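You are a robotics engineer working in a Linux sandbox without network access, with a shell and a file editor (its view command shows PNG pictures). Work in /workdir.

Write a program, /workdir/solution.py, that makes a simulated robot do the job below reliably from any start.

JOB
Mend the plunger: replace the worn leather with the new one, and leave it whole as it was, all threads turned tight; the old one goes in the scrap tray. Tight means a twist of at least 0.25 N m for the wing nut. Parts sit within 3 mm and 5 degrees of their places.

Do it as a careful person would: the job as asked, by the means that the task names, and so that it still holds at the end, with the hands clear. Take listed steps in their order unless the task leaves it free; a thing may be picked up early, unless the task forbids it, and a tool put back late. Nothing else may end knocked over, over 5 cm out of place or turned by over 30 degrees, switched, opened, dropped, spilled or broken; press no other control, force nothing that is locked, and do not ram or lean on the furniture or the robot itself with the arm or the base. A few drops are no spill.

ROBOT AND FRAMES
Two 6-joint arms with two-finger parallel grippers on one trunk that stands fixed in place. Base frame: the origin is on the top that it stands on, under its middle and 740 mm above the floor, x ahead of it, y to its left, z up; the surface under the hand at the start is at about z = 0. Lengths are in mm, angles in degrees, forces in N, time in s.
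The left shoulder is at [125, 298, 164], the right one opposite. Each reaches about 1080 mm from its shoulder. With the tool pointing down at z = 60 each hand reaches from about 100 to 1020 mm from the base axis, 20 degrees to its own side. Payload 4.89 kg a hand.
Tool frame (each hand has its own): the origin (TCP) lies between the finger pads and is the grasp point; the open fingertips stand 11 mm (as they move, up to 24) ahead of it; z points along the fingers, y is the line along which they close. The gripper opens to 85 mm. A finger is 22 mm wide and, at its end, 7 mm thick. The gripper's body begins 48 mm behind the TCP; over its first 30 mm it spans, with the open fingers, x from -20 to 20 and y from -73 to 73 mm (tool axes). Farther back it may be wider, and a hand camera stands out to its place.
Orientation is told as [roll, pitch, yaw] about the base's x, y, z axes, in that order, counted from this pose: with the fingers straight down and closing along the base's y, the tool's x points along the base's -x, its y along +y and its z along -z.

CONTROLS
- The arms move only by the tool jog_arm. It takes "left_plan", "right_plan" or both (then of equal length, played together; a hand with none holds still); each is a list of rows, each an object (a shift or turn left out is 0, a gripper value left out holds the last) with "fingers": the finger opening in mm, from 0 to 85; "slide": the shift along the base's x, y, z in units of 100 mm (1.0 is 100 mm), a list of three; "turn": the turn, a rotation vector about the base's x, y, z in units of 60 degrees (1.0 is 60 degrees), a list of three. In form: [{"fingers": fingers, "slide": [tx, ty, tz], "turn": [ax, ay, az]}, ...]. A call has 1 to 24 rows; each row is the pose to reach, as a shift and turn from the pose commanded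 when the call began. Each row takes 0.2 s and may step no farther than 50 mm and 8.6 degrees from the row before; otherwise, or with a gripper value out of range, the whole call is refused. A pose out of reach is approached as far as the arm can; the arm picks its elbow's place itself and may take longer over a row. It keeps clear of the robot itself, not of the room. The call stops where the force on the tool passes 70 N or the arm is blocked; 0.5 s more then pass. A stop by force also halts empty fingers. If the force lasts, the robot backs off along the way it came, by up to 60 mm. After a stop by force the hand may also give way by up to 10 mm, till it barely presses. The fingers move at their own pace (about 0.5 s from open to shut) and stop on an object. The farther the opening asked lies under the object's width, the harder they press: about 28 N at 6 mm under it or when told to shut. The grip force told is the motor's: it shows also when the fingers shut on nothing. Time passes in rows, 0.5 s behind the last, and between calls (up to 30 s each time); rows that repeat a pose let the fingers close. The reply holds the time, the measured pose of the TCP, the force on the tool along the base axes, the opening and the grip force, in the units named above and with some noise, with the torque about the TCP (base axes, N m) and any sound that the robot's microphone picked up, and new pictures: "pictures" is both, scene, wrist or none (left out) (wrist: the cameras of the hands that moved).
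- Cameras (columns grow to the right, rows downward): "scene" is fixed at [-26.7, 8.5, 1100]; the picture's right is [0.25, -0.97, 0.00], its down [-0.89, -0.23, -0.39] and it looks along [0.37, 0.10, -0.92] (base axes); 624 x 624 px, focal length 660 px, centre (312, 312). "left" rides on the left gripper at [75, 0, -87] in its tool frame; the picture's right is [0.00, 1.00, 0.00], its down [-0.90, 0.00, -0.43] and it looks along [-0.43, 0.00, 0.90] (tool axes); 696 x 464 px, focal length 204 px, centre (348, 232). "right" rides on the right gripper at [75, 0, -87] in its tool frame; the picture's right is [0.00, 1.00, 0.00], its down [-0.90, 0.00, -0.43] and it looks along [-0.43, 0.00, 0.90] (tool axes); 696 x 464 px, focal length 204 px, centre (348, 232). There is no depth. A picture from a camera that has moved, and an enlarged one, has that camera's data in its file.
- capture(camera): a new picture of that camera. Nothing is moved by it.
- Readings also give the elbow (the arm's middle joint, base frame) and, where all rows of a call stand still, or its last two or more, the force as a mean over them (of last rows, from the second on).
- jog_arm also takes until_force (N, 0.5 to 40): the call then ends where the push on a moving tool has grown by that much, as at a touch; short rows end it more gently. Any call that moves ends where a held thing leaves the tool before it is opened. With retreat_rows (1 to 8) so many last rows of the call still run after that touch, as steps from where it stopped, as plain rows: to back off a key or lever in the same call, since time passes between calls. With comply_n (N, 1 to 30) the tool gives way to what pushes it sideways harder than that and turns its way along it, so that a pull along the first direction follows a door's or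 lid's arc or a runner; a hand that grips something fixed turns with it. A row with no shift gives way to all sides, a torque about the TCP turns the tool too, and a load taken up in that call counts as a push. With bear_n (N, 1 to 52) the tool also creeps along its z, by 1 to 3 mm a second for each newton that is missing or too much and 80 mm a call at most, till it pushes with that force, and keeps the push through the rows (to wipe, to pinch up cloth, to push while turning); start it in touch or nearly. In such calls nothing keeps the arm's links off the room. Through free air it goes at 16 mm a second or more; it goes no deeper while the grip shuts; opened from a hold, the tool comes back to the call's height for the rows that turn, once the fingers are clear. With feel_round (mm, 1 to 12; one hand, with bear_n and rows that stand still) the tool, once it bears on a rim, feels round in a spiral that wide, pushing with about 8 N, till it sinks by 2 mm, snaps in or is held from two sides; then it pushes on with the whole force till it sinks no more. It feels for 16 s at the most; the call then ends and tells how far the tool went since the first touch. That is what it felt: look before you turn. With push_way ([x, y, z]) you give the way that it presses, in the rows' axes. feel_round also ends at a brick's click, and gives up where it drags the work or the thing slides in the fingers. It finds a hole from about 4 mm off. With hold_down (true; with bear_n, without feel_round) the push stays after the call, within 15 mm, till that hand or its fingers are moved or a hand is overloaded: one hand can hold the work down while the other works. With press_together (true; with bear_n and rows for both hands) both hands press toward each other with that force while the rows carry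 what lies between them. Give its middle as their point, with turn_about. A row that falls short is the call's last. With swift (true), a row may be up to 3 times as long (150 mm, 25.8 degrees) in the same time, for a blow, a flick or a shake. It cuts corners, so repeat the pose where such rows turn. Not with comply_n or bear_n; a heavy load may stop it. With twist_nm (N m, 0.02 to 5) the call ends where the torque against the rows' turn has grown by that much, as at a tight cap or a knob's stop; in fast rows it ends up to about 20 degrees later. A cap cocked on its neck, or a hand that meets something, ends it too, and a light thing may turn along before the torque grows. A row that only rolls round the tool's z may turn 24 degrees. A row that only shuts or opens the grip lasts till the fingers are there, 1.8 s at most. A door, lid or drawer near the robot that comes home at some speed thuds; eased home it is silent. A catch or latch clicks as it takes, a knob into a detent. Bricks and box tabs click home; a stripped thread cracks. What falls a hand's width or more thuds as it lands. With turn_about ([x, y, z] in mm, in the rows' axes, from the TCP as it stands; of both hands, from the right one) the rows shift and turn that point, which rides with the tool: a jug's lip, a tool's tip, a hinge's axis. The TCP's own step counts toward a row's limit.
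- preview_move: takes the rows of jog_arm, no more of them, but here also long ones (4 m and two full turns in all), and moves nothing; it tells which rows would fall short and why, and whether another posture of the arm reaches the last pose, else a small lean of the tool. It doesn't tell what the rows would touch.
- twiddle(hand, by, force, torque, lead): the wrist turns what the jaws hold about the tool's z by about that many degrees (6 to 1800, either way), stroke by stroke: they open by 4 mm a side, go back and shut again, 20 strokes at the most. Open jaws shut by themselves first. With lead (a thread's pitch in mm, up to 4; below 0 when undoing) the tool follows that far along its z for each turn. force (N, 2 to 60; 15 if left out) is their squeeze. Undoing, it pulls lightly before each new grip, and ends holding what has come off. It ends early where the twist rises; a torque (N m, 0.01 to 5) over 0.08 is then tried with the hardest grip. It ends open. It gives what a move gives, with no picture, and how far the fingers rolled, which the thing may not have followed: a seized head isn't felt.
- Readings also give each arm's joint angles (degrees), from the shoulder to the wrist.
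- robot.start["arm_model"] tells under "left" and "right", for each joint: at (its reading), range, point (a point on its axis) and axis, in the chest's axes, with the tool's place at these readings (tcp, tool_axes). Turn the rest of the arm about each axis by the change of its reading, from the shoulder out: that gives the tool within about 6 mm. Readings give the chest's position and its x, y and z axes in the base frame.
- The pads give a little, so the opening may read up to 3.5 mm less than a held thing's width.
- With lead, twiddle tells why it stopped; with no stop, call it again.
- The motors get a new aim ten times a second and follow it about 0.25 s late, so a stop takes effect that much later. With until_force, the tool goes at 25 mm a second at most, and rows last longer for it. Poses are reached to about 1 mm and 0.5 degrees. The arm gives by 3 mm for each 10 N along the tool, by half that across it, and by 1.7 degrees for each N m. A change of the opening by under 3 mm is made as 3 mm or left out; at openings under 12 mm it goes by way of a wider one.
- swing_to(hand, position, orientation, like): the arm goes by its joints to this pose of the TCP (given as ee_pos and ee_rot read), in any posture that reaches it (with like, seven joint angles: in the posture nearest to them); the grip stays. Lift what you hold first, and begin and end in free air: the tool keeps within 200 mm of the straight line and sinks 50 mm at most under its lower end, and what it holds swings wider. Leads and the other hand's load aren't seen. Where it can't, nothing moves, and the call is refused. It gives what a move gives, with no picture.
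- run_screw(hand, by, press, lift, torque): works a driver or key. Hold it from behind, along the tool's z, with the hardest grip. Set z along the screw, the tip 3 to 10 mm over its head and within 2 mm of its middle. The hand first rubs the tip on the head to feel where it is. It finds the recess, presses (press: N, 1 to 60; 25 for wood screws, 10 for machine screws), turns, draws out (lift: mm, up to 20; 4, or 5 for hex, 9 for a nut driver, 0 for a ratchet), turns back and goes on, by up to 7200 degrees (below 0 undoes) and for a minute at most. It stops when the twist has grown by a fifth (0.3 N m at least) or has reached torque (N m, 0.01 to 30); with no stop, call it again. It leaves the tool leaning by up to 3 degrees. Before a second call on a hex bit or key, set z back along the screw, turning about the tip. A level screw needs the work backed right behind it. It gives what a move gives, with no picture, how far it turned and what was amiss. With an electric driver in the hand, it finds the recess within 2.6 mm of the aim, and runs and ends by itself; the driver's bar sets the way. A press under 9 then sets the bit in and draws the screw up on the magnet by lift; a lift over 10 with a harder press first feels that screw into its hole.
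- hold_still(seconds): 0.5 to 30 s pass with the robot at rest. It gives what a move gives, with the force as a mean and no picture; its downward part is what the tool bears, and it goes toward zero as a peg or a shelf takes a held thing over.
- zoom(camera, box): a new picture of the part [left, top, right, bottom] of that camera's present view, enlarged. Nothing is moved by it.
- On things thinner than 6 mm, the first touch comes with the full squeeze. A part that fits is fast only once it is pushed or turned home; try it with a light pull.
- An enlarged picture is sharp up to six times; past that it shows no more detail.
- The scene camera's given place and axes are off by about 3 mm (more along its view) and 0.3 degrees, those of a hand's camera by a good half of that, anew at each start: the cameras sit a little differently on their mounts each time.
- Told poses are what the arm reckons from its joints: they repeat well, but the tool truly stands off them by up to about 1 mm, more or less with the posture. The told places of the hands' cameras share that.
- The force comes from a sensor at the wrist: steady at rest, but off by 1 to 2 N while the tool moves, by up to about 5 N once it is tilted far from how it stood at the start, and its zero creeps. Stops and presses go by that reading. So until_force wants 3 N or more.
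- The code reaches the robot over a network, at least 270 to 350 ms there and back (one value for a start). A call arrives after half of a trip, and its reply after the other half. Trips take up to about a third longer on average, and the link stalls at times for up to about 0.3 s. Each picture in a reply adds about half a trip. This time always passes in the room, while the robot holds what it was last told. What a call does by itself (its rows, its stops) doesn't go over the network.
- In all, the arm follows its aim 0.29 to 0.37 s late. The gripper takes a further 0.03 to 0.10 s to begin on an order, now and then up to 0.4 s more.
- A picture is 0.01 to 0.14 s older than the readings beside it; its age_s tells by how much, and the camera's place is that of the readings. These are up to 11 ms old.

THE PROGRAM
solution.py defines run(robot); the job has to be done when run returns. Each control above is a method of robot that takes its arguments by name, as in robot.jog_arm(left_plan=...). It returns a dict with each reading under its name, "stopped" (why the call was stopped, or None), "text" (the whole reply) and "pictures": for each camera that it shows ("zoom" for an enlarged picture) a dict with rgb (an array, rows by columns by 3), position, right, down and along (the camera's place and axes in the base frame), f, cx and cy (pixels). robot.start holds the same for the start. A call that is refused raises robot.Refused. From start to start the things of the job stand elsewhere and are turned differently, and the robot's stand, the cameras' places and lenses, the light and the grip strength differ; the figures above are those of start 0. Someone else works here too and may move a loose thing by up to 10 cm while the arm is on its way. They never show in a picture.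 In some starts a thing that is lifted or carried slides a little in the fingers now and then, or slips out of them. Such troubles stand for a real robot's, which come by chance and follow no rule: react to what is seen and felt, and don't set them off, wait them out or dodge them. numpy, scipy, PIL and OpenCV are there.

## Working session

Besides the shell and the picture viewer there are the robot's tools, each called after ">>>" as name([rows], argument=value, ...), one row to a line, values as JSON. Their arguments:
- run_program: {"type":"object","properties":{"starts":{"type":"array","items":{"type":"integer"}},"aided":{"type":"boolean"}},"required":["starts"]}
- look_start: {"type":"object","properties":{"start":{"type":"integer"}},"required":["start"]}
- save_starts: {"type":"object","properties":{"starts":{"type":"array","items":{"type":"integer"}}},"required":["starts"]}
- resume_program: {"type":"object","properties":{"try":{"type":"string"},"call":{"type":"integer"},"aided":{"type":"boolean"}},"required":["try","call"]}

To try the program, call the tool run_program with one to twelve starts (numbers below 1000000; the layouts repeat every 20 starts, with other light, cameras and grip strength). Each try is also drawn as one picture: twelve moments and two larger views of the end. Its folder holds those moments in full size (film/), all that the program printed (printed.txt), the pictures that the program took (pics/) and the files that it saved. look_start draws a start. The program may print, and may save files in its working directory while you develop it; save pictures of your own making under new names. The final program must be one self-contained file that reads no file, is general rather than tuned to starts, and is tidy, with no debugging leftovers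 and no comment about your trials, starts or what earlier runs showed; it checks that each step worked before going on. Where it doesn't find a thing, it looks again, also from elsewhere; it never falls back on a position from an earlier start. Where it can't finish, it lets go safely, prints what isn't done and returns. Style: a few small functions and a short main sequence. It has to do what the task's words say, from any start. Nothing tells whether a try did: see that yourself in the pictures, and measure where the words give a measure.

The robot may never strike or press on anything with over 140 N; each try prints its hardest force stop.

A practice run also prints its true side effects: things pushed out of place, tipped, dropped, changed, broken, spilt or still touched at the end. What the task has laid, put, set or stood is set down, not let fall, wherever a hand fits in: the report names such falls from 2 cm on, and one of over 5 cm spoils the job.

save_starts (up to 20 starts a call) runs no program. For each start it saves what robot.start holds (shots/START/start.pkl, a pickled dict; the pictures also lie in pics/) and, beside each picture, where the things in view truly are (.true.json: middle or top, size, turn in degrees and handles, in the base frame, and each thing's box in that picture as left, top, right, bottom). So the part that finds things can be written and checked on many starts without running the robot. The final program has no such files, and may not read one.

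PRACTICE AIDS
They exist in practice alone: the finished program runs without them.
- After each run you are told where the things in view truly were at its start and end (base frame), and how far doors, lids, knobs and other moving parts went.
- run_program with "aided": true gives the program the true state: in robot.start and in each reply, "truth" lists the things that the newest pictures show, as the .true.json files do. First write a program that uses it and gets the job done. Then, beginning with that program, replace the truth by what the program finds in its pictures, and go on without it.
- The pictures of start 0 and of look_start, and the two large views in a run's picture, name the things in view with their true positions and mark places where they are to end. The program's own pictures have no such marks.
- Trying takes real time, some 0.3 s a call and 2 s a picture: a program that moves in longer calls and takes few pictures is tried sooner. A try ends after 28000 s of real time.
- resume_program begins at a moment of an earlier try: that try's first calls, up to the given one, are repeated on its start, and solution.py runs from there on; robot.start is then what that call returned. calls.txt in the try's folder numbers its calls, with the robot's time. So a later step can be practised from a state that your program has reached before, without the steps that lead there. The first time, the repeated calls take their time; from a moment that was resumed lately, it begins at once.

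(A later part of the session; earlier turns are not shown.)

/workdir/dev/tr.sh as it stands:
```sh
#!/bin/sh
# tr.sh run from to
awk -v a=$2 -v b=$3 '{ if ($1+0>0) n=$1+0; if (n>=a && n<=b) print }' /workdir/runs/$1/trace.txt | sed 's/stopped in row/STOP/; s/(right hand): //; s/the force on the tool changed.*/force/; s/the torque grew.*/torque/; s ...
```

>>> run_program(starts=[13], aided=true)

```text
start 13: the program ran to its end; ended at 767 s after 373 calls; force stops 0; side effects: none; picture: runs/021_start13/film.png
truly, at the start (base frame, mm): new leather middle [144.0, -223.0, 9.0], turned 84.0 degrees; follower plate middle [155.0, 0.0, 119.0], turned -90.0 degrees; wing nut middle [155.0, 0.0, 138.0], turned -90.0 degrees; worn leather middle [155.0, 0.0, 103.0], turned -90.0 degrees; scrap top [135.0, 240.0, 4.0], turned -90.0 degrees; leaflet middle [418.0, 123.0, 133.0], turned -71.0 degrees; grease tin middle [590.0, -480.0, 25.0], turned -90.0 degrees
truly, at the end (base frame, mm): new leather middle [156.0, 0.0, 103.0], turned 85.0 degrees; follower plate middle [155.0, 0.0, 119.0], turned -97.0 degrees; wing nut middle [155.0, 0.0, 139.0], turned 75.0 degrees; worn leather middle [135.0, 243.0, 13.0], turned -90.0 degrees; scrap top [135.0, 240.0, 4.0], turned -90.0 degrees; leaflet middle [418.0, 123.0, 133.0], turned -71.0 degrees; scrap tray middle [135.0, 240.0, 14.0], turned -90.0 degrees
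The plunger is mended.
```

```bash
cd /workdir; cat runs/021_start13/printed.txt | head; wc -l runs/021_start13/trace.txt; dev/tr.sh 021_start13 0 120 150
```

```text
The plunger is mended.
372 runs/021_start13/trace.txt
STEP clear_left_arm axis None mount [-74.9  -1.7  87.2] grey None
1 t=3.7 n=14  p=[380.1,689.8,449.7] r=[-0.2,0.2,27.0] F=[0.4,-0.4,-0.3] Tz=-0.01 gap=85.1 g=0.0
2 t=6.3 n=8  p=[169.2,825.0,450.2] r=[0.0,0.2,62.0] F=[0.6,-0.1,0.4] Tz=-0.02 gap=85.1 g=0.1
3 t=8.9 n=8  p=[-97.5,808.8,449.2] r=[-0.3,0.0,99.9] F=[0.8,0.0,0.0] Tz=0.0 gap=85.1 g=0.1
4 t=10.2 n=2  p=[-97.0,808.6,450.7] r=[0.2,-0.2,99.9] F=[0.0,-0.1,0.0] Tz=-0.01 gap=85.1 g=0.1
STEP survey axis None mount [-74.9  -1.7  87.2] grey None
5 t=11.8 n=2 {'f': 60.0} p=[512.9,-282.9,342.0] r=[-0.1,0.0,-0.1] F=[0.3,0.0,0.0] Tz=-0.01 gap=60.4 g=0.1
6 t=14.6 n=9  p=[305.2,-49.8,342.1] r=[-0.1,0.0,-0.1] F=[-0.3,-0.4,-0.6] Tz=-0.01 gap=60.4 g=0.0
7 t=16.0 n=2  p=[305.3,-49.8,340.0] r=[-0.1,0.0,-0.1] F=[-0.2,-0.2,0.1] Tz=-0.02 gap=60.4 g=0.1
9 pic2 SEE plunger [157.   -3.2 111.    0.    0. ] s=0.86 c=0.92 true [155.0, 0.0, 119.0] -90.0 tilt 0
10 t=18.9 n=4  p=[240.0,-3.1,339.6] r=[-0.1,-0.1,-0.1] F=[0.2,-0.4,-0.4] Tz=-0.03 gap=60.4 g=0.0
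11 pic3 SEE plunger [156.2  -3.  111.    0.    0. ] s=0.81 c=0.83 true [155.0, 0.0, 119.0] -90.0 tilt 0
12 t=25.3 n=24  p=[155.8,-3.4,340.1] r=[-0.1,0.1,-180.0] F=[0.1,0.1,-0.2] Tz=0.0 gap=60.4 g=0.0
13 t=28.1 n=9  p=[156.5,-2.6,188.1] r=[-0.1,0.1,180.0] F=[0.0,-0.2,0.1] Tz=0.04 gap=60.4 g=0.0
14 pic4 SEE plunger [155.1   1.2 110.6   0.    0. ] s=0.85 c=0.58 true [155.0, 0.0, 119.0] -90.0 tilt 0
15 t=30.0 n=2  p=[156.3,-2.6,200.0] r=[-0.1,0.1,180.0] F=[-0.1,0.0,-0.4] Tz=-0.04 gap=60.4 g=0.0
16 t=35.7 n=24  p=[156.4,-2.6,199.5] r=[0.1,-0.1,-0.1] F=[0.1,-0.4,-0.6] Tz=-0.02 gap=60.4 g=0.0
17 t=37.1 n=2  p=[156.5,-2.9,188.3] r=[0.1,-0.1,0.0] F=[0.2,-0.2,0.2] Tz=0.0 gap=60.4 g=0.0
18 pic5 SEE plunger [156.2  -2.9 110.7   0.    0. ] s=0.83 c=0.67 true [155.0, 0.0, 119.0] -90.0 tilt 0
STEP lay_aside wing nut axis [155.6  -0.8] mount [-75.4   0.4  87.5] grey [124. 117. 117.]
19 t=39.1 n=2  p=[155.9,-0.5,188.2] r=[0.1,-0.1,0.0] F=[-0.1,-0.1,-0.3] Tz=0.0 gap=60.4 g=0.0
20 pic6 SEE wing nut [155.6  -0.8 125.9   0.2   0. ] s=0.66 c=1.00 true [155.0, 0.0, 138.0] -90.0 tilt 0
21 t=41.0 n=2 {'f': 60.0} p=[156.0,-0.5,188.2] r=[0.1,-0.1,0.0] F=[0.0,0.2,0.0] Tz=0.0 gap=60.4 g=0.1
22 t=44.6 n=13  p=[155.9,-0.6,187.9] r=[0.2,0.0,90.2] F=[-0.5,-0.2,-0.1] Tz=0.01 gap=60.4 g=0.1
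23 t=46.6 n=5  p=[155.7,-0.9,153.9] r=[0.2,0.0,90.2] F=[-0.5,-0.4,0.3] Tz=-0.02 gap=60.4 g=0.1
24 t=48.4 n=2 {'f': 8.0} p=[155.4,-0.9,153.9] r=[0.2,0.0,90.2] F=[0.2,-0.4,0.7] Tz=-0.01 gap=19.5 g=38.0
25 t=52.0 n=13  p=[155.5,-0.7,154.4] r=[0.1,-0.1,-180.0] F=[-0.1,0.0,0.2] Tz=-0.02 gap=19.5 g=38.1
26 t=53.5 n=2 {'f': 60.0} p=[155.5,-0.7,154.3] r=[0.1,-0.1,-180.0] F=[-0.1,-0.3,-0.1] Tz=0.01 gap=60.1 g=0.0
27 t=55.3 n=4  p=[155.6,-0.7,188.4] r=[0.1,-0.1,-180.0] F=[-0.4,-0.4,0.0] Tz=-0.03 gap=60.1 g=0.2
28 pic7 SEE wing nut [155.9  -0.9 127.2  89.4   0. ] s=0.80 c=1.00 true [155.0, 0.0, 139.0] -1.0 tilt 0
29 t=57.9 n=2 {'f': 60.0} p=[155.7,-0.6,188.3] r=[0.1,-0.1,-180.0] F=[-0.5,-0.2,0.1] Tz=-0.02 gap=60.1 g=0.1
30 t=61.5 n=13  p=[155.6,-0.7,188.6] r=[0.0,-0.2,89.5] F=[0.1,-0.4,-0.5] Tz=-0.01 gap=60.1 g=0.0
31 t=63.4 n=5  p=[155.5,-0.6,158.6] r=[0.0,-0.1,89.5] F=[-0.6,0.0,0.3] Tz=0.03 gap=60.1 g=0.1
32 t=65.8 n=2 {'f': 38.0} p=[155.3,-0.5,159.0] r=[0.0,-0.2,89.5] F=[-1.2,-0.3,2.8] Tz=0.03 gap=46.9 g=37.1
33 t=70.5 n=11 {'twist_nm': 0.13} p=[155.3,-0.6,159.3] r=[0.2,-0.2,-180.0] F=[-0.1,-0.2,0.3] Tz=-0.03 gap=46.9 g=37.5
34 t=72.0 n=8 {'until_force': 5} p=[155.3,-0.6,159.3] r=[0.2,-0.2,-180.0] F=[-0.4,-0.6,-0.4] Tz=-0.01 gap=46.9 g=36.9 STOP 3 force
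35 t=73.6 n=2 {'f': 60.0} p=[155.3,-0.5,159.3] r=[0.2,-0.2,-180.0] F=[-0.1,-0.3,0.1] Tz=0.02 gap=60.1 g=0.2
36 t=76.6 n=10  p=[155.1,-0.9,158.8] r=[0.2,-0.1,0.1] F=[-0.1,0.0,-0.1] Tz=0.01 gap=60.1 g=0.0
37 t=79.0 n=2 {'f': 38.0} p=[155.1,-0.6,159.2] r=[0.2,-0.1,0.1] F=[-0.4,-0.4,3.1] Tz=0.0 gap=46.9 g=37.2
38 t=83.8 n=19 {'twist_nm': 0.13} p=[155.5,-0.6,159.9] r=[0.3,-0.1,179.9] F=[0.0,0.6,-2.5] Tz=-0.02 gap=46.9 g=37.4
39 t=85.4 n=8 {'until_force': 5} p=[155.5,-0.6,159.9] r=[0.2,-0.1,179.9] F=[-0.7,-0.7,-0.8] Tz=0.0 gap=46.9 g=37.1 STOP 4 force
40 t=87.0 n=2 {'f': 60.0} p=[155.5,-0.6,159.9] r=[0.2,-0.1,179.9] F=[-0.3,-0.6,-0.1] Tz=0.01 gap=60.1 g=0.1
41 t=90.0 n=10  p=[155.4,-0.9,159.4] r=[0.0,-0.2,0.1] F=[-0.1,-0.2,0.0] Tz=0.01 gap=60.1 g=0.1
42 t=92.3 n=2 {'f': 38.0} p=[155.4,-0.7,159.8] r=[0.1,-0.2,0.2] F=[-0.6,0.0,0.0] Tz=0.0 gap=46.9 g=37.7
43 t=98.3 n=19 {'twist_nm': 0.13} p=[155.1,-0.7,160.7] r=[0.2,-0.1,179.9] F=[-0.5,0.2,-3.1] Tz=-0.02 gap=46.9 g=37.2
44 t=99.9 n=8 {'until_force': 5} p=[155.1,-0.7,160.7] r=[0.2,-0.1,179.9] F=[-0.8,-0.5,-1.2] Tz=-0.01 gap=46.9 g=37.4 STOP 4 force
45 t=101.5 n=2 {'f': 60.0} p=[155.1,-0.7,160.6] r=[0.2,-0.1,179.9] F=[-0.4,-0.1,-0.1] Tz=0.0 gap=60.1 g=0.1
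46 t=104.5 n=10  p=[155.1,-0.9,160.3] r=[0.1,0.0,0.0] F=[-0.2,-0.5,-0.2] Tz=0.0 gap=60.1 g=0.1
47 t=106.8 n=2 {'f': 38.0} p=[155.1,-0.8,160.5] r=[0.1,0.0,0.1] F=[-0.1,-0.5,-0.3] Tz=0.02 gap=46.9 g=36.8
48 t=113.2 n=19 {'twist_nm': 0.13} p=[155.4,-0.7,161.2] r=[0.2,0.1,179.7] F=[-0.4,-0.3,-3.0] Tz=-0.02 gap=46.9 g=37.1
49 t=114.8 n=8 {'until_force': 5} p=[155.4,-0.7,161.2] r=[0.2,0.1,179.7] F=[-0.6,-1.0,-1.3] Tz=0.0 gap=46.9 g=38.0 STOP 4 force
50 t=116.4 n=2 {'f': 60.0} p=[155.4,-0.7,161.2] r=[0.2,0.1,-179.8] F=[-0.3,-0.2,-0.2] Tz=0.0 gap=60.1 g=0.2
51 t=119.4 n=10  p=[155.4,-0.7,161.0] r=[0.0,0.0,0.1] F=[-0.4,0.0,0.1] Tz=-0.03 gap=60.1 g=0.1
52 t=121.7 n=2 {'f': 38.0} p=[155.6,-0.7,161.4] r=[-0.1,0.0,0.2] F=[-0.2,-0.2,0.0] Tz=-0.02 gap=46.9 g=37.4
53 t=126.5 n=19 {'twist_nm': 0.13} p=[155.0,-0.7,162.0] r=[0.0,0.1,179.9] F=[-0.2,-0.4,-3.5] Tz=-0.04 gap=46.9 g=37.1
54 t=128.0 n=8 {'until_force': 5} p=[155.0,-0.7,162.0] r=[0.0,0.1,179.9] F=[-0.7,-0.9,-1.3] Tz=-0.01 gap=46.9 g=37.2 STOP 4 force
55 t=129.6 n=2 {'f': 60.0} p=[155.0,-0.7,162.0] r=[0.0,0.1,179.9] F=[-0.2,-0.3,-0.7] Tz=0.0 gap=60.1 g=0.0
56 t=132.6 n=10  p=[155.1,-0.6,161.9] r=[-0.3,-0.1,-0.2] F=[-0.6,-0.3,-0.6] Tz=-0.01 gap=60.1 g=0.0
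57 t=134.9 n=2 {'f': 38.0} p=[155.1,-0.6,162.2] r=[-0.2,-0.1,-0.1] F=[-0.7,-1.0,2.0] Tz=-0.01 gap=46.9 g=36.6
58 t=139.7 n=19 {'twist_nm': 0.13} p=[155.5,-0.7,162.9] r=[-0.1,0.0,180.0] F=[-0.2,0.2,-3.4] Tz=-0.05 gap=46.9 g=36.9
59 t=141.3 n=8 {'until_force': 5} p=[155.5,-0.7,162.9] r=[-0.1,0.0,179.9] F=[-0.7,-0.7,-1.4] Tz=-0.02 gap=46.9 g=36.9 STOP 4 force
60 t=142.9 n=2 {'f': 60.0} p=[155.5,-0.7,162.9] r=[-0.1,0.0,179.9] F=[-0.4,0.0,-0.5] Tz=0.0 gap=60.1 g=0.1
61 t=145.9 n=10  p=[155.5,-0.7,162.8] r=[0.1,-0.2,-0.1] F=[-0.2,-0.3,-0.4] Tz=0.02 gap=60.1 g=0.0
62 t=148.2 n=2 {'f': 38.0} p=[155.5,-0.7,163.1] r=[0.1,-0.2,0.0] F=[-0.5,-1.0,2.6] Tz=0.02 gap=46.9 g=36.9
63 t=155.0 n=19 {'twist_nm': 0.13} p=[155.3,-0.4,163.8] r=[0.2,-0.1,180.0] F=[-0.3,-0.5,0.0] Tz=-0.04 gap=46.9 g=36.9
64 t=156.5 n=8 {'until_force': 5} p=[155.3,-0.4,163.8] r=[0.2,-0.1,180.0] F=[-0.2,-0.4,-0.7] Tz=-0.02 gap=46.9 g=37.4 STOP 4 force
65 t=158.2 n=2 {'f': 60.0} p=[155.3,-0.4,163.8] r=[0.2,-0.1,180.0] F=[0.1,-0.1,-0.1] Tz=0.0 gap=60.1 g=0.1
66 t=161.2 n=10  p=[155.3,-0.6,163.0] r=[0.1,0.0,0.0] F=[-0.2,-0.2,-0.3] Tz=0.01 gap=60.1 g=0.0
67 t=163.4 n=2 {'f': 38.0} p=[155.4,-0.8,163.3] r=[0.2,0.0,0.1] F=[-0.2,-0.7,0.0] Tz=0.01 gap=46.9 g=37.7
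68 t=171.4 n=19 {'twist_nm': 0.13} p=[155.6,-0.8,164.2] r=[0.3,0.0,-180.0] F=[0.0,0.1,-3.4] Tz=-0.03 gap=46.9 g=36.7
69 t=173.0 n=8 {'until_force': 5} p=[155.6,-0.8,164.2] r=[0.3,0.0,-180.0] F=[-0.7,-0.7,-1.3] Tz=-0.02 gap=46.9 g=36.6 STOP 4 force
70 t=174.6 n=2 {'f': 60.0} p=[155.5,-0.8,164.2] r=[0.3,0.0,-180.0] F=[0.1,-0.1,-0.5] Tz=0.01 gap=60.1 g=0.1
71 t=177.6 n=10  p=[155.6,-0.7,164.0] r=[0.0,-0.2,-0.1] F=[-0.3,-0.5,-0.5] Tz=0.0 gap=60.1 g=0.1
72 t=179.9 n=2 {'f': 38.0} p=[155.7,-0.9,164.2] r=[0.0,-0.2,0.0] F=[-0.4,-0.5,-0.3] Tz=-0.01 gap=46.9 g=36.6
73 t=185.5 n=19 {'twist_nm': 0.13} p=[155.1,-0.9,165.1] r=[0.1,-0.1,179.9] F=[0.2,-0.2,-2.8] Tz=-0.01 gap=46.9 g=36.8
74 t=187.1 n=8 {'until_force': 5} p=[155.1,-0.9,165.1] r=[0.1,-0.1,179.9] F=[0.0,-0.8,-1.4] Tz=0.02 gap=46.9 g=36.8 STOP 4 force
75 t=188.7 n=2 {'f': 60.0} p=[155.1,-0.9,165.1] r=[0.1,-0.1,179.9] F=[0.1,-0.3,-0.2] Tz=0.03 gap=60.1 g=0.1
76 t=191.7 n=10  p=[155.2,-0.8,164.9] r=[0.2,0.1,-0.1] F=[-0.2,-0.5,0.2] Tz=0.01 gap=60.1 g=0.0
77 t=193.9 n=2 {'f': 38.0} p=[155.2,-0.9,165.1] r=[0.2,0.0,0.0] F=[0.0,-0.3,0.4] Tz=0.02 gap=46.9 g=37.0
78 t=201.5 n=19 {'twist_nm': 0.13} p=[155.4,-0.6,165.8] r=[0.3,-0.1,179.9] F=[-0.2,0.6,-3.4] Tz=-0.04 gap=46.9 g=37.3
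79 t=203.1 n=8 {'until_force': 5} p=[155.4,-0.6,165.8] r=[0.3,-0.1,179.9] F=[-0.8,-0.3,-1.5] Tz=-0.03 gap=46.9 g=37.3 STOP 4 force
80 t=204.7 n=2 {'f': 60.0} p=[155.4,-0.6,165.7] r=[0.3,-0.1,179.9] F=[-0.5,0.2,-0.3] Tz=-0.01 gap=60.1 g=0.1
81 t=207.7 n=10  p=[155.5,-0.6,165.6] r=[0.1,-0.1,-0.1] F=[-0.3,0.1,-0.2] Tz=0.0 gap=60.1 g=0.1
82 t=209.3 n=2 {'f': 38.0} p=[155.5,-0.7,165.8] r=[0.2,-0.1,0.0] F=[-0.5,-0.2,0.2] Tz=0.01 gap=46.9 g=36.6
83 t=214.5 n=19 {'twist_nm': 0.13} p=[155.0,-0.6,166.5] r=[0.3,-0.1,-179.9] F=[0.1,0.5,-3.3] Tz=-0.03 gap=46.9 g=37.6
84 t=216.2 n=8 {'until_force': 5} p=[155.0,-0.6,166.5] r=[0.3,-0.1,-179.9] F=[-0.2,-0.4,-1.2] Tz=0.0 gap=46.9 g=37.0 STOP 4 force
85 t=217.8 n=2 {'f': 60.0} p=[155.0,-0.6,166.4] r=[0.3,-0.1,-179.9] F=[0.2,0.4,0.0] Tz=0.01 gap=60.1 g=0.0
86 t=220.8 n=10  p=[155.1,-0.6,166.2] r=[0.1,0.0,0.1] F=[-0.3,-0.1,0.0] Tz=0.01 gap=60.1 g=0.0
87 t=223.1 n=2 {'f': 38.0} p=[155.1,-0.7,166.5] r=[0.1,0.0,0.2] F=[-0.3,-0.3,0.1] Tz=0.02 gap=46.9 g=37.5
88 t=229.9 n=19 {'twist_nm': 0.13} p=[155.3,-0.5,167.5] r=[0.3,0.0,179.9] F=[0.0,0.1,-3.4] Tz=-0.01 gap=46.9 g=36.9
89 t=231.4 n=8 {'until_force': 5} p=[155.3,-0.5,167.5] r=[0.3,0.0,179.9] F=[-0.5,-0.5,-1.3] Tz=0.0 gap=46.9 g=37.0 STOP 4 force
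90 t=233.0 n=2 {'f': 60.0} p=[155.3,-0.5,167.4] r=[0.3,0.0,179.9] F=[-0.1,-0.2,-0.3] Tz=0.0 gap=60.1 g=0.1
91 t=236.0 n=10  p=[155.3,-0.6,167.2] r=[0.0,-0.1,0.0] F=[-0.3,0.2,-0.2] Tz=-0.01 gap=60.1 g=0.1
92 t=238.2 n=2 {'f': 38.0} p=[155.3,-0.6,167.6] r=[0.0,-0.1,0.1] F=[-0.6,-0.6,2.5] Tz=0.01 gap=46.9 g=37.2
93 t=243.4 n=19 {'twist_nm': 0.13} p=[155.3,-0.8,168.3] r=[0.2,0.0,-180.0] F=[-0.2,-0.1,-0.3] Tz=-0.01 gap=46.9 g=36.5
94 t=246.0 n=8 {'until_force': 5} p=[155.5,-0.8,175.7] r=[0.2,0.0,180.0] F=[-0.1,-0.1,-0.4] Tz=0.0 gap=46.9 g=37.4
95 t=248.7 n=8  p=[155.3,-0.7,207.6] r=[0.2,0.0,180.0] F=[0.1,-0.4,-0.8] Tz=0.01 gap=46.9 g=36.8
96 t=250.1 n=2  p=[155.1,-0.7,201.1] r=[0.2,0.0,180.0] F=[-0.6,-0.7,-0.7] Tz=0.02 gap=46.9 g=37.1
97 pic8 SEE wing nut HELD [155.3  -1.  168.8 180.   -0.9] s=0.61 c=1.00 true [155.0, 0.0, 181.0] 88.0 tilt 0
98 t=253.2 n=7  p=[155.6,-0.6,342.0] r=[0.2,0.0,180.0] F=[-0.5,0.1,-0.8] Tz=0.02 gap=46.9 g=37.2
99 t=259.0 n=24  p=[250.3,124.0,341.8] r=[0.2,0.0,0.2] F=[-0.2,-0.4,-0.2] Tz=0.0 gap=46.9 g=37.3
101 preview every row is in reach
102 t=261.4 n=3  p=[180.4,118.8,342.1] r=[0.2,0.0,0.2] F=[0.1,-0.3,-0.3] Tz=-0.01 gap=46.9 g=37.3
103 t=265.4 n=15  p=[181.0,118.3,68.5] r=[0.3,0.0,0.2] F=[-0.1,-0.4,-0.3] Tz=0.0 gap=46.9 g=37.4
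104 t=270.2 n=23 {'until_force': 3} p=[181.0,119.3,32.3] r=[0.2,0.0,0.2] F=[-0.1,-0.1,0.7] Tz=0.03 gap=46.9 g=37.1 STOP 20 force
105 t=271.8 n=2 {'f': 60.0} p=[181.0,119.3,32.3] r=[0.2,0.0,0.2] F=[-0.2,0.1,0.1] Tz=0.03 gap=60.1 g=0.0
106 t=273.9 n=5  p=[180.7,118.8,89.8] r=[0.2,0.0,0.2] F=[-0.5,0.1,-0.1] Tz=-0.01 gap=60.1 g=0.0
107 pic10 SEE wing nut [181.  119.4   0.   -2.    0. ] s=0.78 c=1.00 true [180.0, 120.0, 12.0] -92.0 tilt 0
STEP lay_aside follower plate axis [155.6  -0.8] mount [-75.4   0.4  87.5] grey [124. 117. 117.]
108 t=276.7 n=6  p=[180.5,118.8,200.1] r=[0.2,0.0,0.2] F=[0.0,-0.1,-0.5] Tz=-0.01 gap=60.1 g=0.0
109 t=278.7 n=5  p=[155.3,-1.0,199.8] r=[0.3,0.0,0.2] F=[0.2,0.2,-0.2] Tz=0.0 gap=60.1 g=0.1
110 t=280.0 n=2  p=[155.4,-1.0,188.0] r=[0.2,0.0,0.2] F=[-0.3,-0.5,0.8] Tz=-0.01 gap=60.1 g=0.0
111 pic11 SEE follower plate [155.7  -0.7 111.3   0.    0. ] s=0.82 c=1.00 true [155.0, 0.0, 119.0] -90.0 tilt 0
112 t=282.2 n=2 {'f': 40.0} p=[155.4,-1.1,188.1] r=[0.2,0.0,0.2] F=[-0.1,-0.3,0.8] Tz=-0.01 gap=39.9 g=0.1
113 t=283.6 n=2  p=[155.2,-0.6,172.7] r=[0.2,0.0,0.2] F=[-0.3,-0.3,0.0] Tz=0.01 gap=39.9 g=0.0
114 t=286.4 n=9 {'until_force': 10} p=[155.6,-0.3,140.4] r=[0.2,0.0,0.2] F=[-0.4,0.0,0.3] Tz=0.0 gap=39.9 g=0.1
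115 t=288.0 n=2 {'f': 15.0} p=[155.6,-0.2,140.5] r=[0.2,0.0,0.2] F=[-0.5,0.0,0.2] Tz=0.02 gap=24.8 g=33.5
116 t=289.7 n=4  p=[155.4,-0.4,149.9] r=[0.2,0.0,0.2] F=[-0.7,-0.6,-1.5] Tz=0.01 gap=24.8 g=34.2
117 pic12 SEE worn leather [155.6  -0.8 102.6   0.    0. ] s=0.18 c=0.83 true [155.0, 0.0, 112.0] -90.0 tilt 0
118 t=292.8 n=8  p=[155.3,-0.7,181.7] r=[0.2,0.0,0.2] F=[-0.4,-0.1,-0.9] Tz=-0.02 gap=24.8 g=33.7
119 t=294.2 n=2  p=[155.4,-0.7,199.3] r=[0.2,0.0,0.2] F=[-0.3,-0.3,-1.2] Tz=-0.02 gap=24.8 g=34.0
120 pic13 SEE follower plate HELD [155.6  -0.5 169.3   0.   -0.2] s=0.71 c=0.67 true [155.0, 0.0, 178.0] -90.0 tilt 0
```

View /workdir/runs/021_start13/film.png

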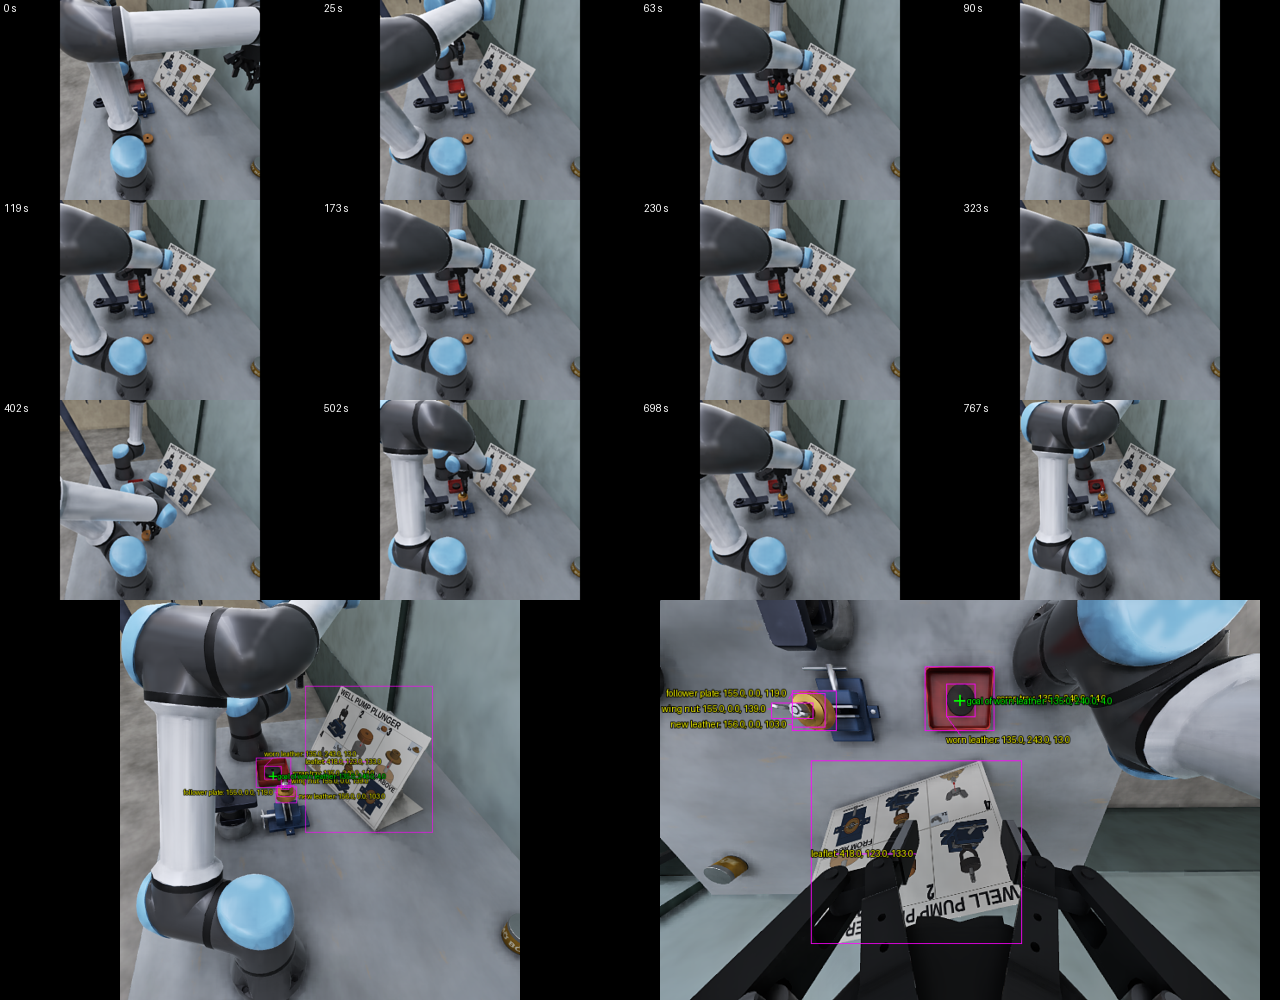

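```bash
cd /workdir; dev/tr.sh 021_start13 120 260 150 | grep -v "{'f'"; ls runs/021_start13/pics | head -30
```

```text
120 pic13 SEE follower plate HELD [155.6  -0.5 169.3   0.   -0.2] s=0.71 c=0.67 true [155.0, 0.0, 178.0] -90.0 tilt 0
121 t=297.2 n=7  p=[155.3,-0.5,340.1] r=[0.2,0.0,0.2] F=[-0.1,-0.6,-1.4] Tz=-0.01 gap=24.8 g=34.4
122 t=299.2 n=5  p=[249.8,124.4,339.7] r=[0.0,0.0,0.2] F=[-0.4,-0.4,-1.5] Tz=0.0 gap=24.8 g=34.0
124 preview every row is in reach
125 t=302.0 n=5  p=[115.3,119.2,340.2] r=[0.0,0.0,0.2] F=[0.4,0.0,-1.3] Tz=0.01 gap=24.8 g=33.6
126 t=306.0 n=15  p=[115.6,119.1,65.6] r=[0.0,0.0,0.2] F=[0.0,-0.1,-0.5] Tz=0.01 gap=24.8 g=33.8
127 t=310.9 n=23 {'until_force': 3} p=[115.7,119.4,29.3] r=[0.1,0.0,0.2] F=[-0.3,0.0,0.8] Tz=0.02 gap=24.8 g=34.2 STOP 21 force
129 t=314.8 n=6  p=[115.9,119.3,90.0] r=[0.1,0.0,0.2] F=[-0.3,-0.5,0.1] Tz=0.0 gap=39.9 g=0.1
130 pic15 SEE follower plate [115.9 119.4   0.    0.    0. ] s=0.98 c=1.00 true [115.0, 120.0, 8.0] -90.0 tilt 0
STEP scrap worn leather axis [155.6  -0.8] mount [-75.4   0.4  87.5] grey [124. 117. 117.]
131 t=317.5 n=6  p=[115.6,119.1,200.2] r=[0.1,0.0,0.2] F=[-0.2,-0.5,-0.3] Tz=-0.01 gap=39.9 g=0.0
132 t=319.6 n=5  p=[155.9,-1.1,199.6] r=[0.1,0.0,0.2] F=[-0.3,-0.2,0.1] Tz=0.01 gap=39.9 g=0.0
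133 t=320.9 n=2  p=[155.7,-0.8,188.3] r=[0.0,0.0,0.2] F=[-0.5,0.1,0.1] Tz=-0.01 gap=39.9 g=0.1
134 pic16 SEE worn leather [155.6  -0.3  93.7   0.    0. ] s=0.66 c=1.00 true [155.0, 0.0, 103.0] -90.0 tilt 0
136 t=324.9 n=3  p=[155.9,-0.6,148.8] r=[0.1,0.0,0.2] F=[-0.1,-0.3,0.1] Tz=-0.01 gap=71.9 g=0.1
137 t=327.7 n=9 {'until_force': 10} p=[155.9,-0.7,116.5] r=[0.1,0.0,0.2] F=[-0.3,-0.1,0.2] Tz=0.02 gap=71.9 g=0.0
139 t=331.9 n=8  p=[155.6,-0.4,148.8] r=[0.1,0.0,0.2] F=[0.0,-0.1,0.0] Tz=0.0 gap=58.1 g=33.3
140 t=333.7 n=4  p=[155.4,-0.6,193.1] r=[0.1,0.0,0.2] F=[-0.6,-0.1,-0.3] Tz=0.0 gap=58.1 g=33.8
141 pic17 SEE worn leather HELD [155.   -0.6 170.    0.   -0.2] s=0.83 c=1.00 true [155.0, 0.0, 179.0] -90.0 tilt 0
142 t=336.7 n=7  p=[155.3,-0.6,333.0] r=[0.0,0.0,0.2] F=[-0.6,-0.2,-0.4] Tz=0.0 gap=58.1 g=34.2
143 t=338.6 n=5  p=[305.7,-50.7,332.8] r=[0.0,0.0,0.2] F=[-0.6,-0.1,-0.2] Tz=0.0 gap=58.1 g=33.9
145 pic19 SEE scrap tray [137.7 233.1   0.    0.    0. ] s=0.64 c=1.00
146 t=342.5 n=9  p=[239.7,233.3,333.1] r=[0.1,0.0,0.2] F=[-0.3,-0.7,-0.4] Tz=0.0 gap=58.1 g=33.5
147 pic20 SEE scrap tray [136.8 238.9   0.    0.    0. ] s=0.77 c=1.00 true [135.0, 240.0, 14.0] -90.0 tilt 0
148 t=344.7 n=3  p=[167.2,238.9,332.8] r=[0.1,0.0,0.2] F=[-0.4,-0.4,0.0] Tz=0.01 gap=58.1 g=33.8
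149 t=348.2 n=13  p=[167.3,238.6,92.8] r=[0.1,0.0,0.2] F=[-0.3,-0.2,0.1] Tz=0.02 gap=58.1 g=34.4
150 pic21 SEE scrap tray [136.1 242.1   0.    0.    0. ] s=0.47 c=0.75 true [135.0, 240.0, 14.0] -90.0 tilt 0
151 t=350.8 n=5  p=[167.3,239.0,193.3] r=[0.1,0.0,0.2] F=[0.2,0.0,-0.4] Tz=0.01 gap=58.1 g=33.7
152 t=352.2 n=2  p=[136.0,241.6,193.0] r=[0.1,0.0,0.2] F=[0.2,-0.7,-0.2] Tz=0.0 gap=58.1 g=34.8
153 t=354.9 n=8  p=[136.2,242.0,63.2] r=[0.1,0.0,0.2] F=[-0.2,0.2,0.4] Tz=0.02 gap=58.1 g=33.8
154 t=359.9 n=23 {'until_force': 3} p=[136.2,242.4,26.8] r=[0.1,0.0,0.2] F=[0.0,-0.1,0.7] Tz=0.02 gap=58.1 g=34.1 STOP 21 force
156 t=363.6 n=6  p=[136.3,242.2,94.2] r=[0.1,0.0,0.2] F=[-0.4,-0.4,-0.5] Tz=-0.01 gap=71.9 g=0.0
157 pic22 SEE worn leather [136.1 242.3   4.    0.    0. ] s=0.95 c=1.00 true [135.0, 243.0, 13.0] -90.0 tilt 0
STEP put_on new leather axis [155.6  -0.8] mount [-75.4   0.4  87.5] grey [124. 117. 117.]
158 t=366.4 n=6  p=[136.0,242.2,200.3] r=[0.1,0.0,0.2] F=[-0.4,-0.5,-0.8] Tz=-0.01 gap=71.9 g=0.0
159 t=368.9 n=8  p=[155.2,-0.8,199.9] r=[0.1,0.0,0.2] F=[-0.1,-0.1,0.1] Tz=0.01 gap=71.9 g=0.0
160 t=370.4 n=2  p=[155.4,-0.9,187.9] r=[0.1,0.0,0.2] F=[-0.4,0.0,0.4] Tz=0.02 gap=71.9 g=0.1
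161 pic23 SEE new leather [156.2  -0.9 107.2   0.    0. ] s=0.26 c=0.00 true [144.0, -223.0, 9.0] 84.0 tilt 0
162 pic24 SEE new leather [156.4  -0.9 106.8   0.    0. ] s=0.28 c=0.00 true [144.0, -223.0, 9.0] 84.0 tilt 0
163 t=374.1 n=8  p=[155.3,-0.7,339.8] r=[0.1,0.0,0.2] F=[-0.3,-0.2,-0.3] Tz=0.0 gap=71.9 g=0.0
164 t=376.1 n=5  p=[305.2,-50.1,339.5] r=[0.1,0.1,0.2] F=[-0.7,-0.5,-0.1] Tz=0.01 gap=71.9 g=0.0
166 pic26 SEE new leather [ 145.5 -224.5    0.     0.     0. ] s=1.02 c=1.00 true [144.0, -223.0, 9.0] 84.0 tilt 0
167 t=379.4 n=6  p=[239.9,-199.5,339.4] r=[0.1,0.0,0.2] F=[0.2,0.4,0.0] Tz=0.0 gap=71.9 g=0.1
168 pic27 SEE new leather [ 144.8 -224.6    0.     0.     0. ] s=0.99 c=1.00 true [144.0, -223.0, 9.0] 84.0 tilt 0
171 preview right hand would fall short: row 2 (row 2: the arm would meet the robot's body; short by 69.0 mm and
172 preview right hand would fall short: row 2 (row 2: the arm would meet the robot's body; short by 37.0 mm and
173 preview right hand would fall short: row 2 (row 2: the arm would meet the robot's body; short by 93.0 mm and
174 preview right hand would fall short: row 2 (row 2: the arm would meet the robot's body; short by 37.0 mm and
175 preview right hand would fall short: row 2 (row 2: the arm would meet the robot's body; short by 37.0 mm and
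176 preview right hand would fall short: row 2 (row 2: the arm would meet the robot's body; short by 37.0 mm and
177 preview right hand would fall short: row 2 (row 2: the arm would meet the robot's body; short by 37.0 mm and
178 preview right hand would fall short: row 2 (row 2: the arm would meet the robot's body; short by 37.0 mm and
179 preview right hand would fall short: row 2 (row 2: the arm would meet the robot's body; short by 37.0 mm and
180 preview right hand would fall short: row 2 (row 2: the arm would meet the robot's body; short by 15.0 mm and
181 preview every row is in reach
182 t=387.5 n=6  p=[147.7,-223.0,340.4] r=[0.0,15.0,29.8] F=[0.0,0.5,0.0] Tz=0.02 gap=75.2 g=0.0
183 t=391.5 n=15  p=[147.9,-223.2,61.9] r=[0.0,15.0,29.8] F=[-0.5,-0.4,0.6] Tz=0.02 gap=75.2 g=0.1
184 pic29 SEE new leather [ 144.1 -224.2   -0.2    0.     0. ] s=1.02 c=1.00 true [144.0, -223.0, 9.0] 84.0 tilt 0
186 t=394.9 n=2  p=[147.2,-222.9,58.3] r=[0.0,15.0,29.8] F=[-0.5,-0.1,0.4] Tz=0.02 gap=75.2 g=0.0
187 t=397.7 n=9 {'until_force': 10} p=[147.2,-222.5,25.8] r=[0.0,15.0,29.8] F=[0.0,-0.2,0.0] Tz=0.01 gap=75.2 g=0.1
189 t=401.8 n=8  p=[147.0,-222.8,57.9] r=[0.0,15.0,29.8] F=[-0.7,-0.1,-0.3] Tz=-0.02 gap=54.8 g=8.6
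190 t=404.6 n=8  p=[147.3,-222.4,196.5] r=[0.0,15.0,29.8] F=[-0.4,0.1,-0.4] Tz=0.01 gap=54.8 g=8.1
191 pic30 SEE new leather HELD [ 143.9 -224.2  169.9   30.    -0.2] s=0.94 c=1.00 true [144.0, -224.0, 179.0] 85.0 tilt 0
192 t=407.5 n=7  p=[158.1,1.0,196.3] r=[-0.1,15.0,29.8] F=[-0.3,-0.2,0.0] Tz=0.01 gap=54.8 g=7.6
193 t=408.9 n=2  p=[159.7,0.8,196.4] r=[0.0,15.0,30.3] F=[-0.2,-0.3,-0.2] Tz=0.01 gap=54.8 g=8.4
194 pic31 SEE new leather HELD [156.3  -1.1 170.1  30.    0.2] s=1.00 c=1.00 true [156.0, 0.0, 179.0] 85.0 tilt 0
195 t=411.3 n=4  p=[159.6,1.3,173.0] r=[0.0,15.0,30.3] F=[-0.4,-0.3,0.3] Tz=0.02 gap=54.8 g=7.7
196 t=412.7 n=2  p=[159.6,1.0,171.8] r=[0.0,15.0,29.8] F=[-0.2,-0.1,0.3] Tz=0.02 gap=54.8 g=8.1
197 pic32 SEE new leather HELD [156.3  -0.8 145.4  30.    0. ] s=1.00 c=1.00 true [156.0, 0.0, 154.0] 85.0 tilt 0
198 t=414.6 n=2  p=[159.6,1.0,171.8] r=[0.0,15.0,29.8] F=[0.1,0.1,0.2] Tz=0.02 gap=54.8 g=8.2
199 t=419.6 n=20 {'until_force': 4} p=[159.7,1.0,142.2] r=[0.0,15.0,29.8] F=[-0.4,-0.2,0.0] Tz=0.02 gap=54.8 g=8.0
200 t=424.0 n=19 {'until_force': 4} p=[159.5,1.3,119.7] r=[0.0,15.0,29.8] F=[-0.6,0.3,0.5] Tz=0.03 gap=57.1 g=20.7 STOP 18 force
202 t=427.6 n=5  p=[159.3,0.8,199.6] r=[0.0,15.0,29.8] F=[-0.2,-0.3,-0.6] Tz=0.0 gap=74.2 g=0.1
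203 t=429.7 n=6  p=[156.1,-0.9,200.6] r=[0.2,0.2,0.0] F=[-0.2,-0.2,-0.3] Tz=0.0 gap=74.2 g=0.0
204 t=431.1 n=2  p=[156.0,-1.1,188.2] r=[0.2,0.3,0.0] F=[0.1,-0.3,0.2] Tz=0.0 gap=74.2 g=0.0
205 pic33 SEE new leather [156.4  -1.   94.    0.    0. ] s=0.67 c=1.00 true [156.0, 0.0, 103.0] 85.0 tilt 0
STEP put_on follower plate axis [155.6  -0.8] mount [-75.4   0.4  87.5] grey [124. 117. 117.]
206 pic34 SEE follower plate [154.1  -1.6 117.5   0.    0. ] s=0.18 c=0.00 true [115.0, 120.0, 8.0] -90.0 tilt 0
207 pic35 SEE follower plate [153.7  -1.6 118.    0.    0. ] s=0.19 c=0.00 true [115.0, 120.0, 8.0] -90.0 tilt 0
208 t=435.4 n=8  p=[155.7,-1.3,340.2] r=[0.2,0.3,0.0] F=[0.3,-0.3,-0.3] Tz=0.01 gap=74.2 g=0.1
209 t=437.2 n=4  p=[240.6,69.3,339.6] r=[0.1,0.3,0.0] F=[-0.1,-0.8,-0.4] Tz=0.0 gap=74.2 g=0.1
211 pic37 SEE follower plate [116.8 119.1   0.    0.    0. ] s=0.98 c=1.00 true [115.0, 120.0, 8.0] -90.0 tilt 0
212 t=440.0 n=3  p=[240.6,119.3,340.3] r=[0.1,0.3,0.0] F=[-0.4,-0.5,0.4] Tz=0.0 gap=74.2 g=0.1
213 pic38 SEE follower plate [116.7 119.3   0.    0.    0. ] s=0.97 c=1.00 true [115.0, 120.0, 8.0] -90.0 tilt 0
216 preview every row is in reach
217 t=444.9 n=5  p=[116.8,118.9,340.2] r=[0.3,0.0,0.0] F=[0.0,-0.2,0.4] Tz=-0.02 gap=40.3 g=0.0
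218 t=449.0 n=15  p=[117.2,119.0,65.4] r=[0.2,0.1,0.0] F=[-0.1,-0.7,0.1] Tz=0.03 gap=40.3 g=0.0
219 pic40 SEE follower plate [115.9 119.5  -0.5   0.    0. ] s=0.94 c=1.00 true [115.0, 120.0, 8.0] -90.0 tilt 0
221 t=452.4 n=2  p=[116.0,119.4,61.5] r=[0.2,0.1,0.0] F=[0.0,-0.2,-0.1] Tz=0.01 gap=40.3 g=0.0
222 t=455.3 n=9 {'until_force': 10} p=[116.0,119.2,29.5] r=[0.2,0.1,0.0] F=[-0.7,-0.2,0.1] Tz=0.01 gap=40.3 g=0.1
224 t=459.4 n=8  p=[116.2,119.2,61.6] r=[0.2,0.1,0.0] F=[0.0,-0.3,-1.2] Tz=-0.01 gap=24.8 g=36.3
225 t=462.0 n=8  p=[116.2,119.3,199.8] r=[0.2,0.1,0.0] F=[-0.1,0.1,-1.3] Tz=-0.02 gap=24.8 g=36.1
226 pic41 SEE follower plate HELD [115.8 119.5 169.3   0.    0.2] s=0.73 c=0.67 true [115.0, 120.0, 177.0] -95.0 tilt 0
227 t=464.6 n=5  p=[156.1,-1.5,200.5] r=[0.2,0.1,0.0] F=[0.1,-0.1,-1.3] Tz=0.0 gap=24.8 g=35.9
228 pic42 SEE follower plate HELD [155.8  -1.3 169.9   0.    0. ] s=0.69 c=0.67 true [155.0, -1.0, 178.0] -96.0 tilt 0
229 t=467.0 n=4  p=[155.8,-1.4,176.8] r=[0.2,0.1,0.0] F=[-0.1,-0.2,-0.9] Tz=0.02 gap=24.8 g=35.7
230 pic43 SEE follower plate HELD [155.5  -1.2 146.3   0.    0.2] s=0.70 c=0.67 true [155.0, -1.0, 155.0] -96.0 tilt 0
231 t=469.1 n=2  p=[155.9,-1.4,176.8] r=[0.2,0.1,0.0] F=[0.0,-0.3,-1.0] Tz=0.02 gap=24.8 g=35.9
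232 t=472.9 n=14 {'until_force': 4} p=[155.9,-1.3,156.3] r=[0.2,0.1,0.0] F=[0.0,-0.2,-0.8] Tz=0.04 gap=24.8 g=36.3
233 t=476.2 n=14 {'until_force': 4} p=[156.2,-1.1,141.1] r=[0.2,0.1,0.0] F=[0.3,-0.4,0.8] Tz=0.0 gap=24.8 g=35.9 STOP 12 force
235 t=479.6 n=4  p=[156.1,-1.0,187.7] r=[0.2,0.1,0.0] F=[0.2,-0.5,0.0] Tz=-0.01 gap=39.9 g=0.1
236 pic44 SEE follower plate [155.8  -1.  110.8   0.    0. ] s=0.78 c=1.00 true [155.0, 0.0, 119.0] -96.0 tilt 0
STEP run_down axis [155.6  -0.8] mount [-75.4   0.4  87.5] grey [124. 117. 117.]
237 pic45 SEE wing nut [155.6  -0.8 123.7 -28.8   0. ] s=0.12 c=0.25 true [180.0, 120.0, 12.0] -92.0 tilt 0
238 pic46 SEE wing nut [155.6  -0.8 124.1 -28.5   0. ] s=0.14 c=0.25 true [180.0, 120.0, 12.0] -92.0 tilt 0
239 t=483.8 n=8  p=[156.0,-1.0,339.7] r=[0.2,0.1,0.0] F=[-0.1,-0.1,-0.3] Tz=-0.01 gap=39.9 g=0.0
240 t=485.7 n=5  p=[256.9,68.9,339.5] r=[0.2,0.1,0.0] F=[-0.3,-0.1,0.0] Tz=0.02 gap=39.9 g=0.0
241 t=487.1 n=2  p=[255.9,69.3,340.8] r=[0.2,0.1,0.0] F=[-0.2,-0.1,-0.4] Tz=0.0 gap=39.9 g=0.0
243 pic48 SEE wing nut [181.8 118.8   0.   -2.    0. ] s=0.79 c=1.00 true [180.0, 120.0, 12.0] -92.0 tilt 0
244 t=490.2 n=3  p=[255.6,118.9,340.6] r=[0.0,0.0,0.0] F=[-0.2,-0.5,0.1] Tz=0.01 gap=39.9 g=0.1
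245 t=491.6 n=2  p=[257.7,118.5,339.9] r=[0.0,0.0,0.0] F=[-0.1,-0.5,-0.1] Tz=0.01 gap=39.9 g=0.0
246 pic49 SEE wing nut [181.9 118.8   0.   -1.8   0. ] s=0.87 c=1.00 true [180.0, 120.0, 12.0] -92.0 tilt 0
249 preview every row is in reach
250 t=496.2 n=3  p=[182.8,119.2,339.9] r=[0.0,0.0,-1.9] F=[0.6,-0.2,0.0] Tz=0.02 gap=60.1 g=0.1
251 t=497.6 n=2  p=[181.8,118.5,339.7] r=[0.0,0.1,-1.9] F=[-0.4,-0.1,-0.1] Tz=0.02 gap=60.1 g=0.1
252 t=501.6 n=15  p=[182.0,118.2,66.8] r=[0.0,0.1,-1.9] F=[-0.4,-0.4,0.2] Tz=0.01 gap=60.1 g=0.0
253 pic51 SEE wing nut [180.8 119.3   0.4  -1.8   0. ] s=0.75 c=1.00 true [180.0, 120.0, 12.0] -92.0 tilt 0
255 t=505.8 n=2  p=[181.0,118.5,62.5] r=[0.0,0.1,-1.9] F=[0.4,-0.1,0.1] Tz=0.03 gap=60.1 g=0.1
256 t=507.2 n=2  p=[181.0,119.8,63.5] r=[0.0,0.1,-1.9] F=[0.3,-0.8,0.1] Tz=0.04 gap=60.1 g=0.1
257 t=509.9 n=9 {'until_force': 10} p=[180.3,119.9,31.4] r=[0.0,0.1,-1.9] F=[-0.2,-0.7,0.2] Tz=0.02 gap=60.1 g=0.0
259 t=514.1 n=8  p=[180.4,119.8,63.5] r=[-0.1,-0.4,-1.9] F=[-0.4,-0.4,-0.2] Tz=0.0 gap=46.9 g=33.6
260 t=516.6 n=8  p=[180.3,119.8,201.4] r=[-0.1,-0.4,-1.9] F=[-0.6,-0.2,-0.6] Tz=0.0 gap=46.9 g=33.8
000_left.json
000_left.png
000_right.json
000_right.png
000_scene.json
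000_scene.png
010_zoom.json
010_zoom.png
011_zoom.json
011_zoom.png
014_zoom.json
014_zoom.png
018_zoom.json
018_zoom.png
023_zoom.json
023_zoom.png
025_zoom.json
025_zoom.png
036_zoom.json
036_zoom.png
126_zoom.json
126_zoom.png
130_zoom.json
130_zoom.png
138_zoom.json
138_zoom.png
142_zoom.json
142_zoom.png
149_zoom.json
149_zoom.png
```

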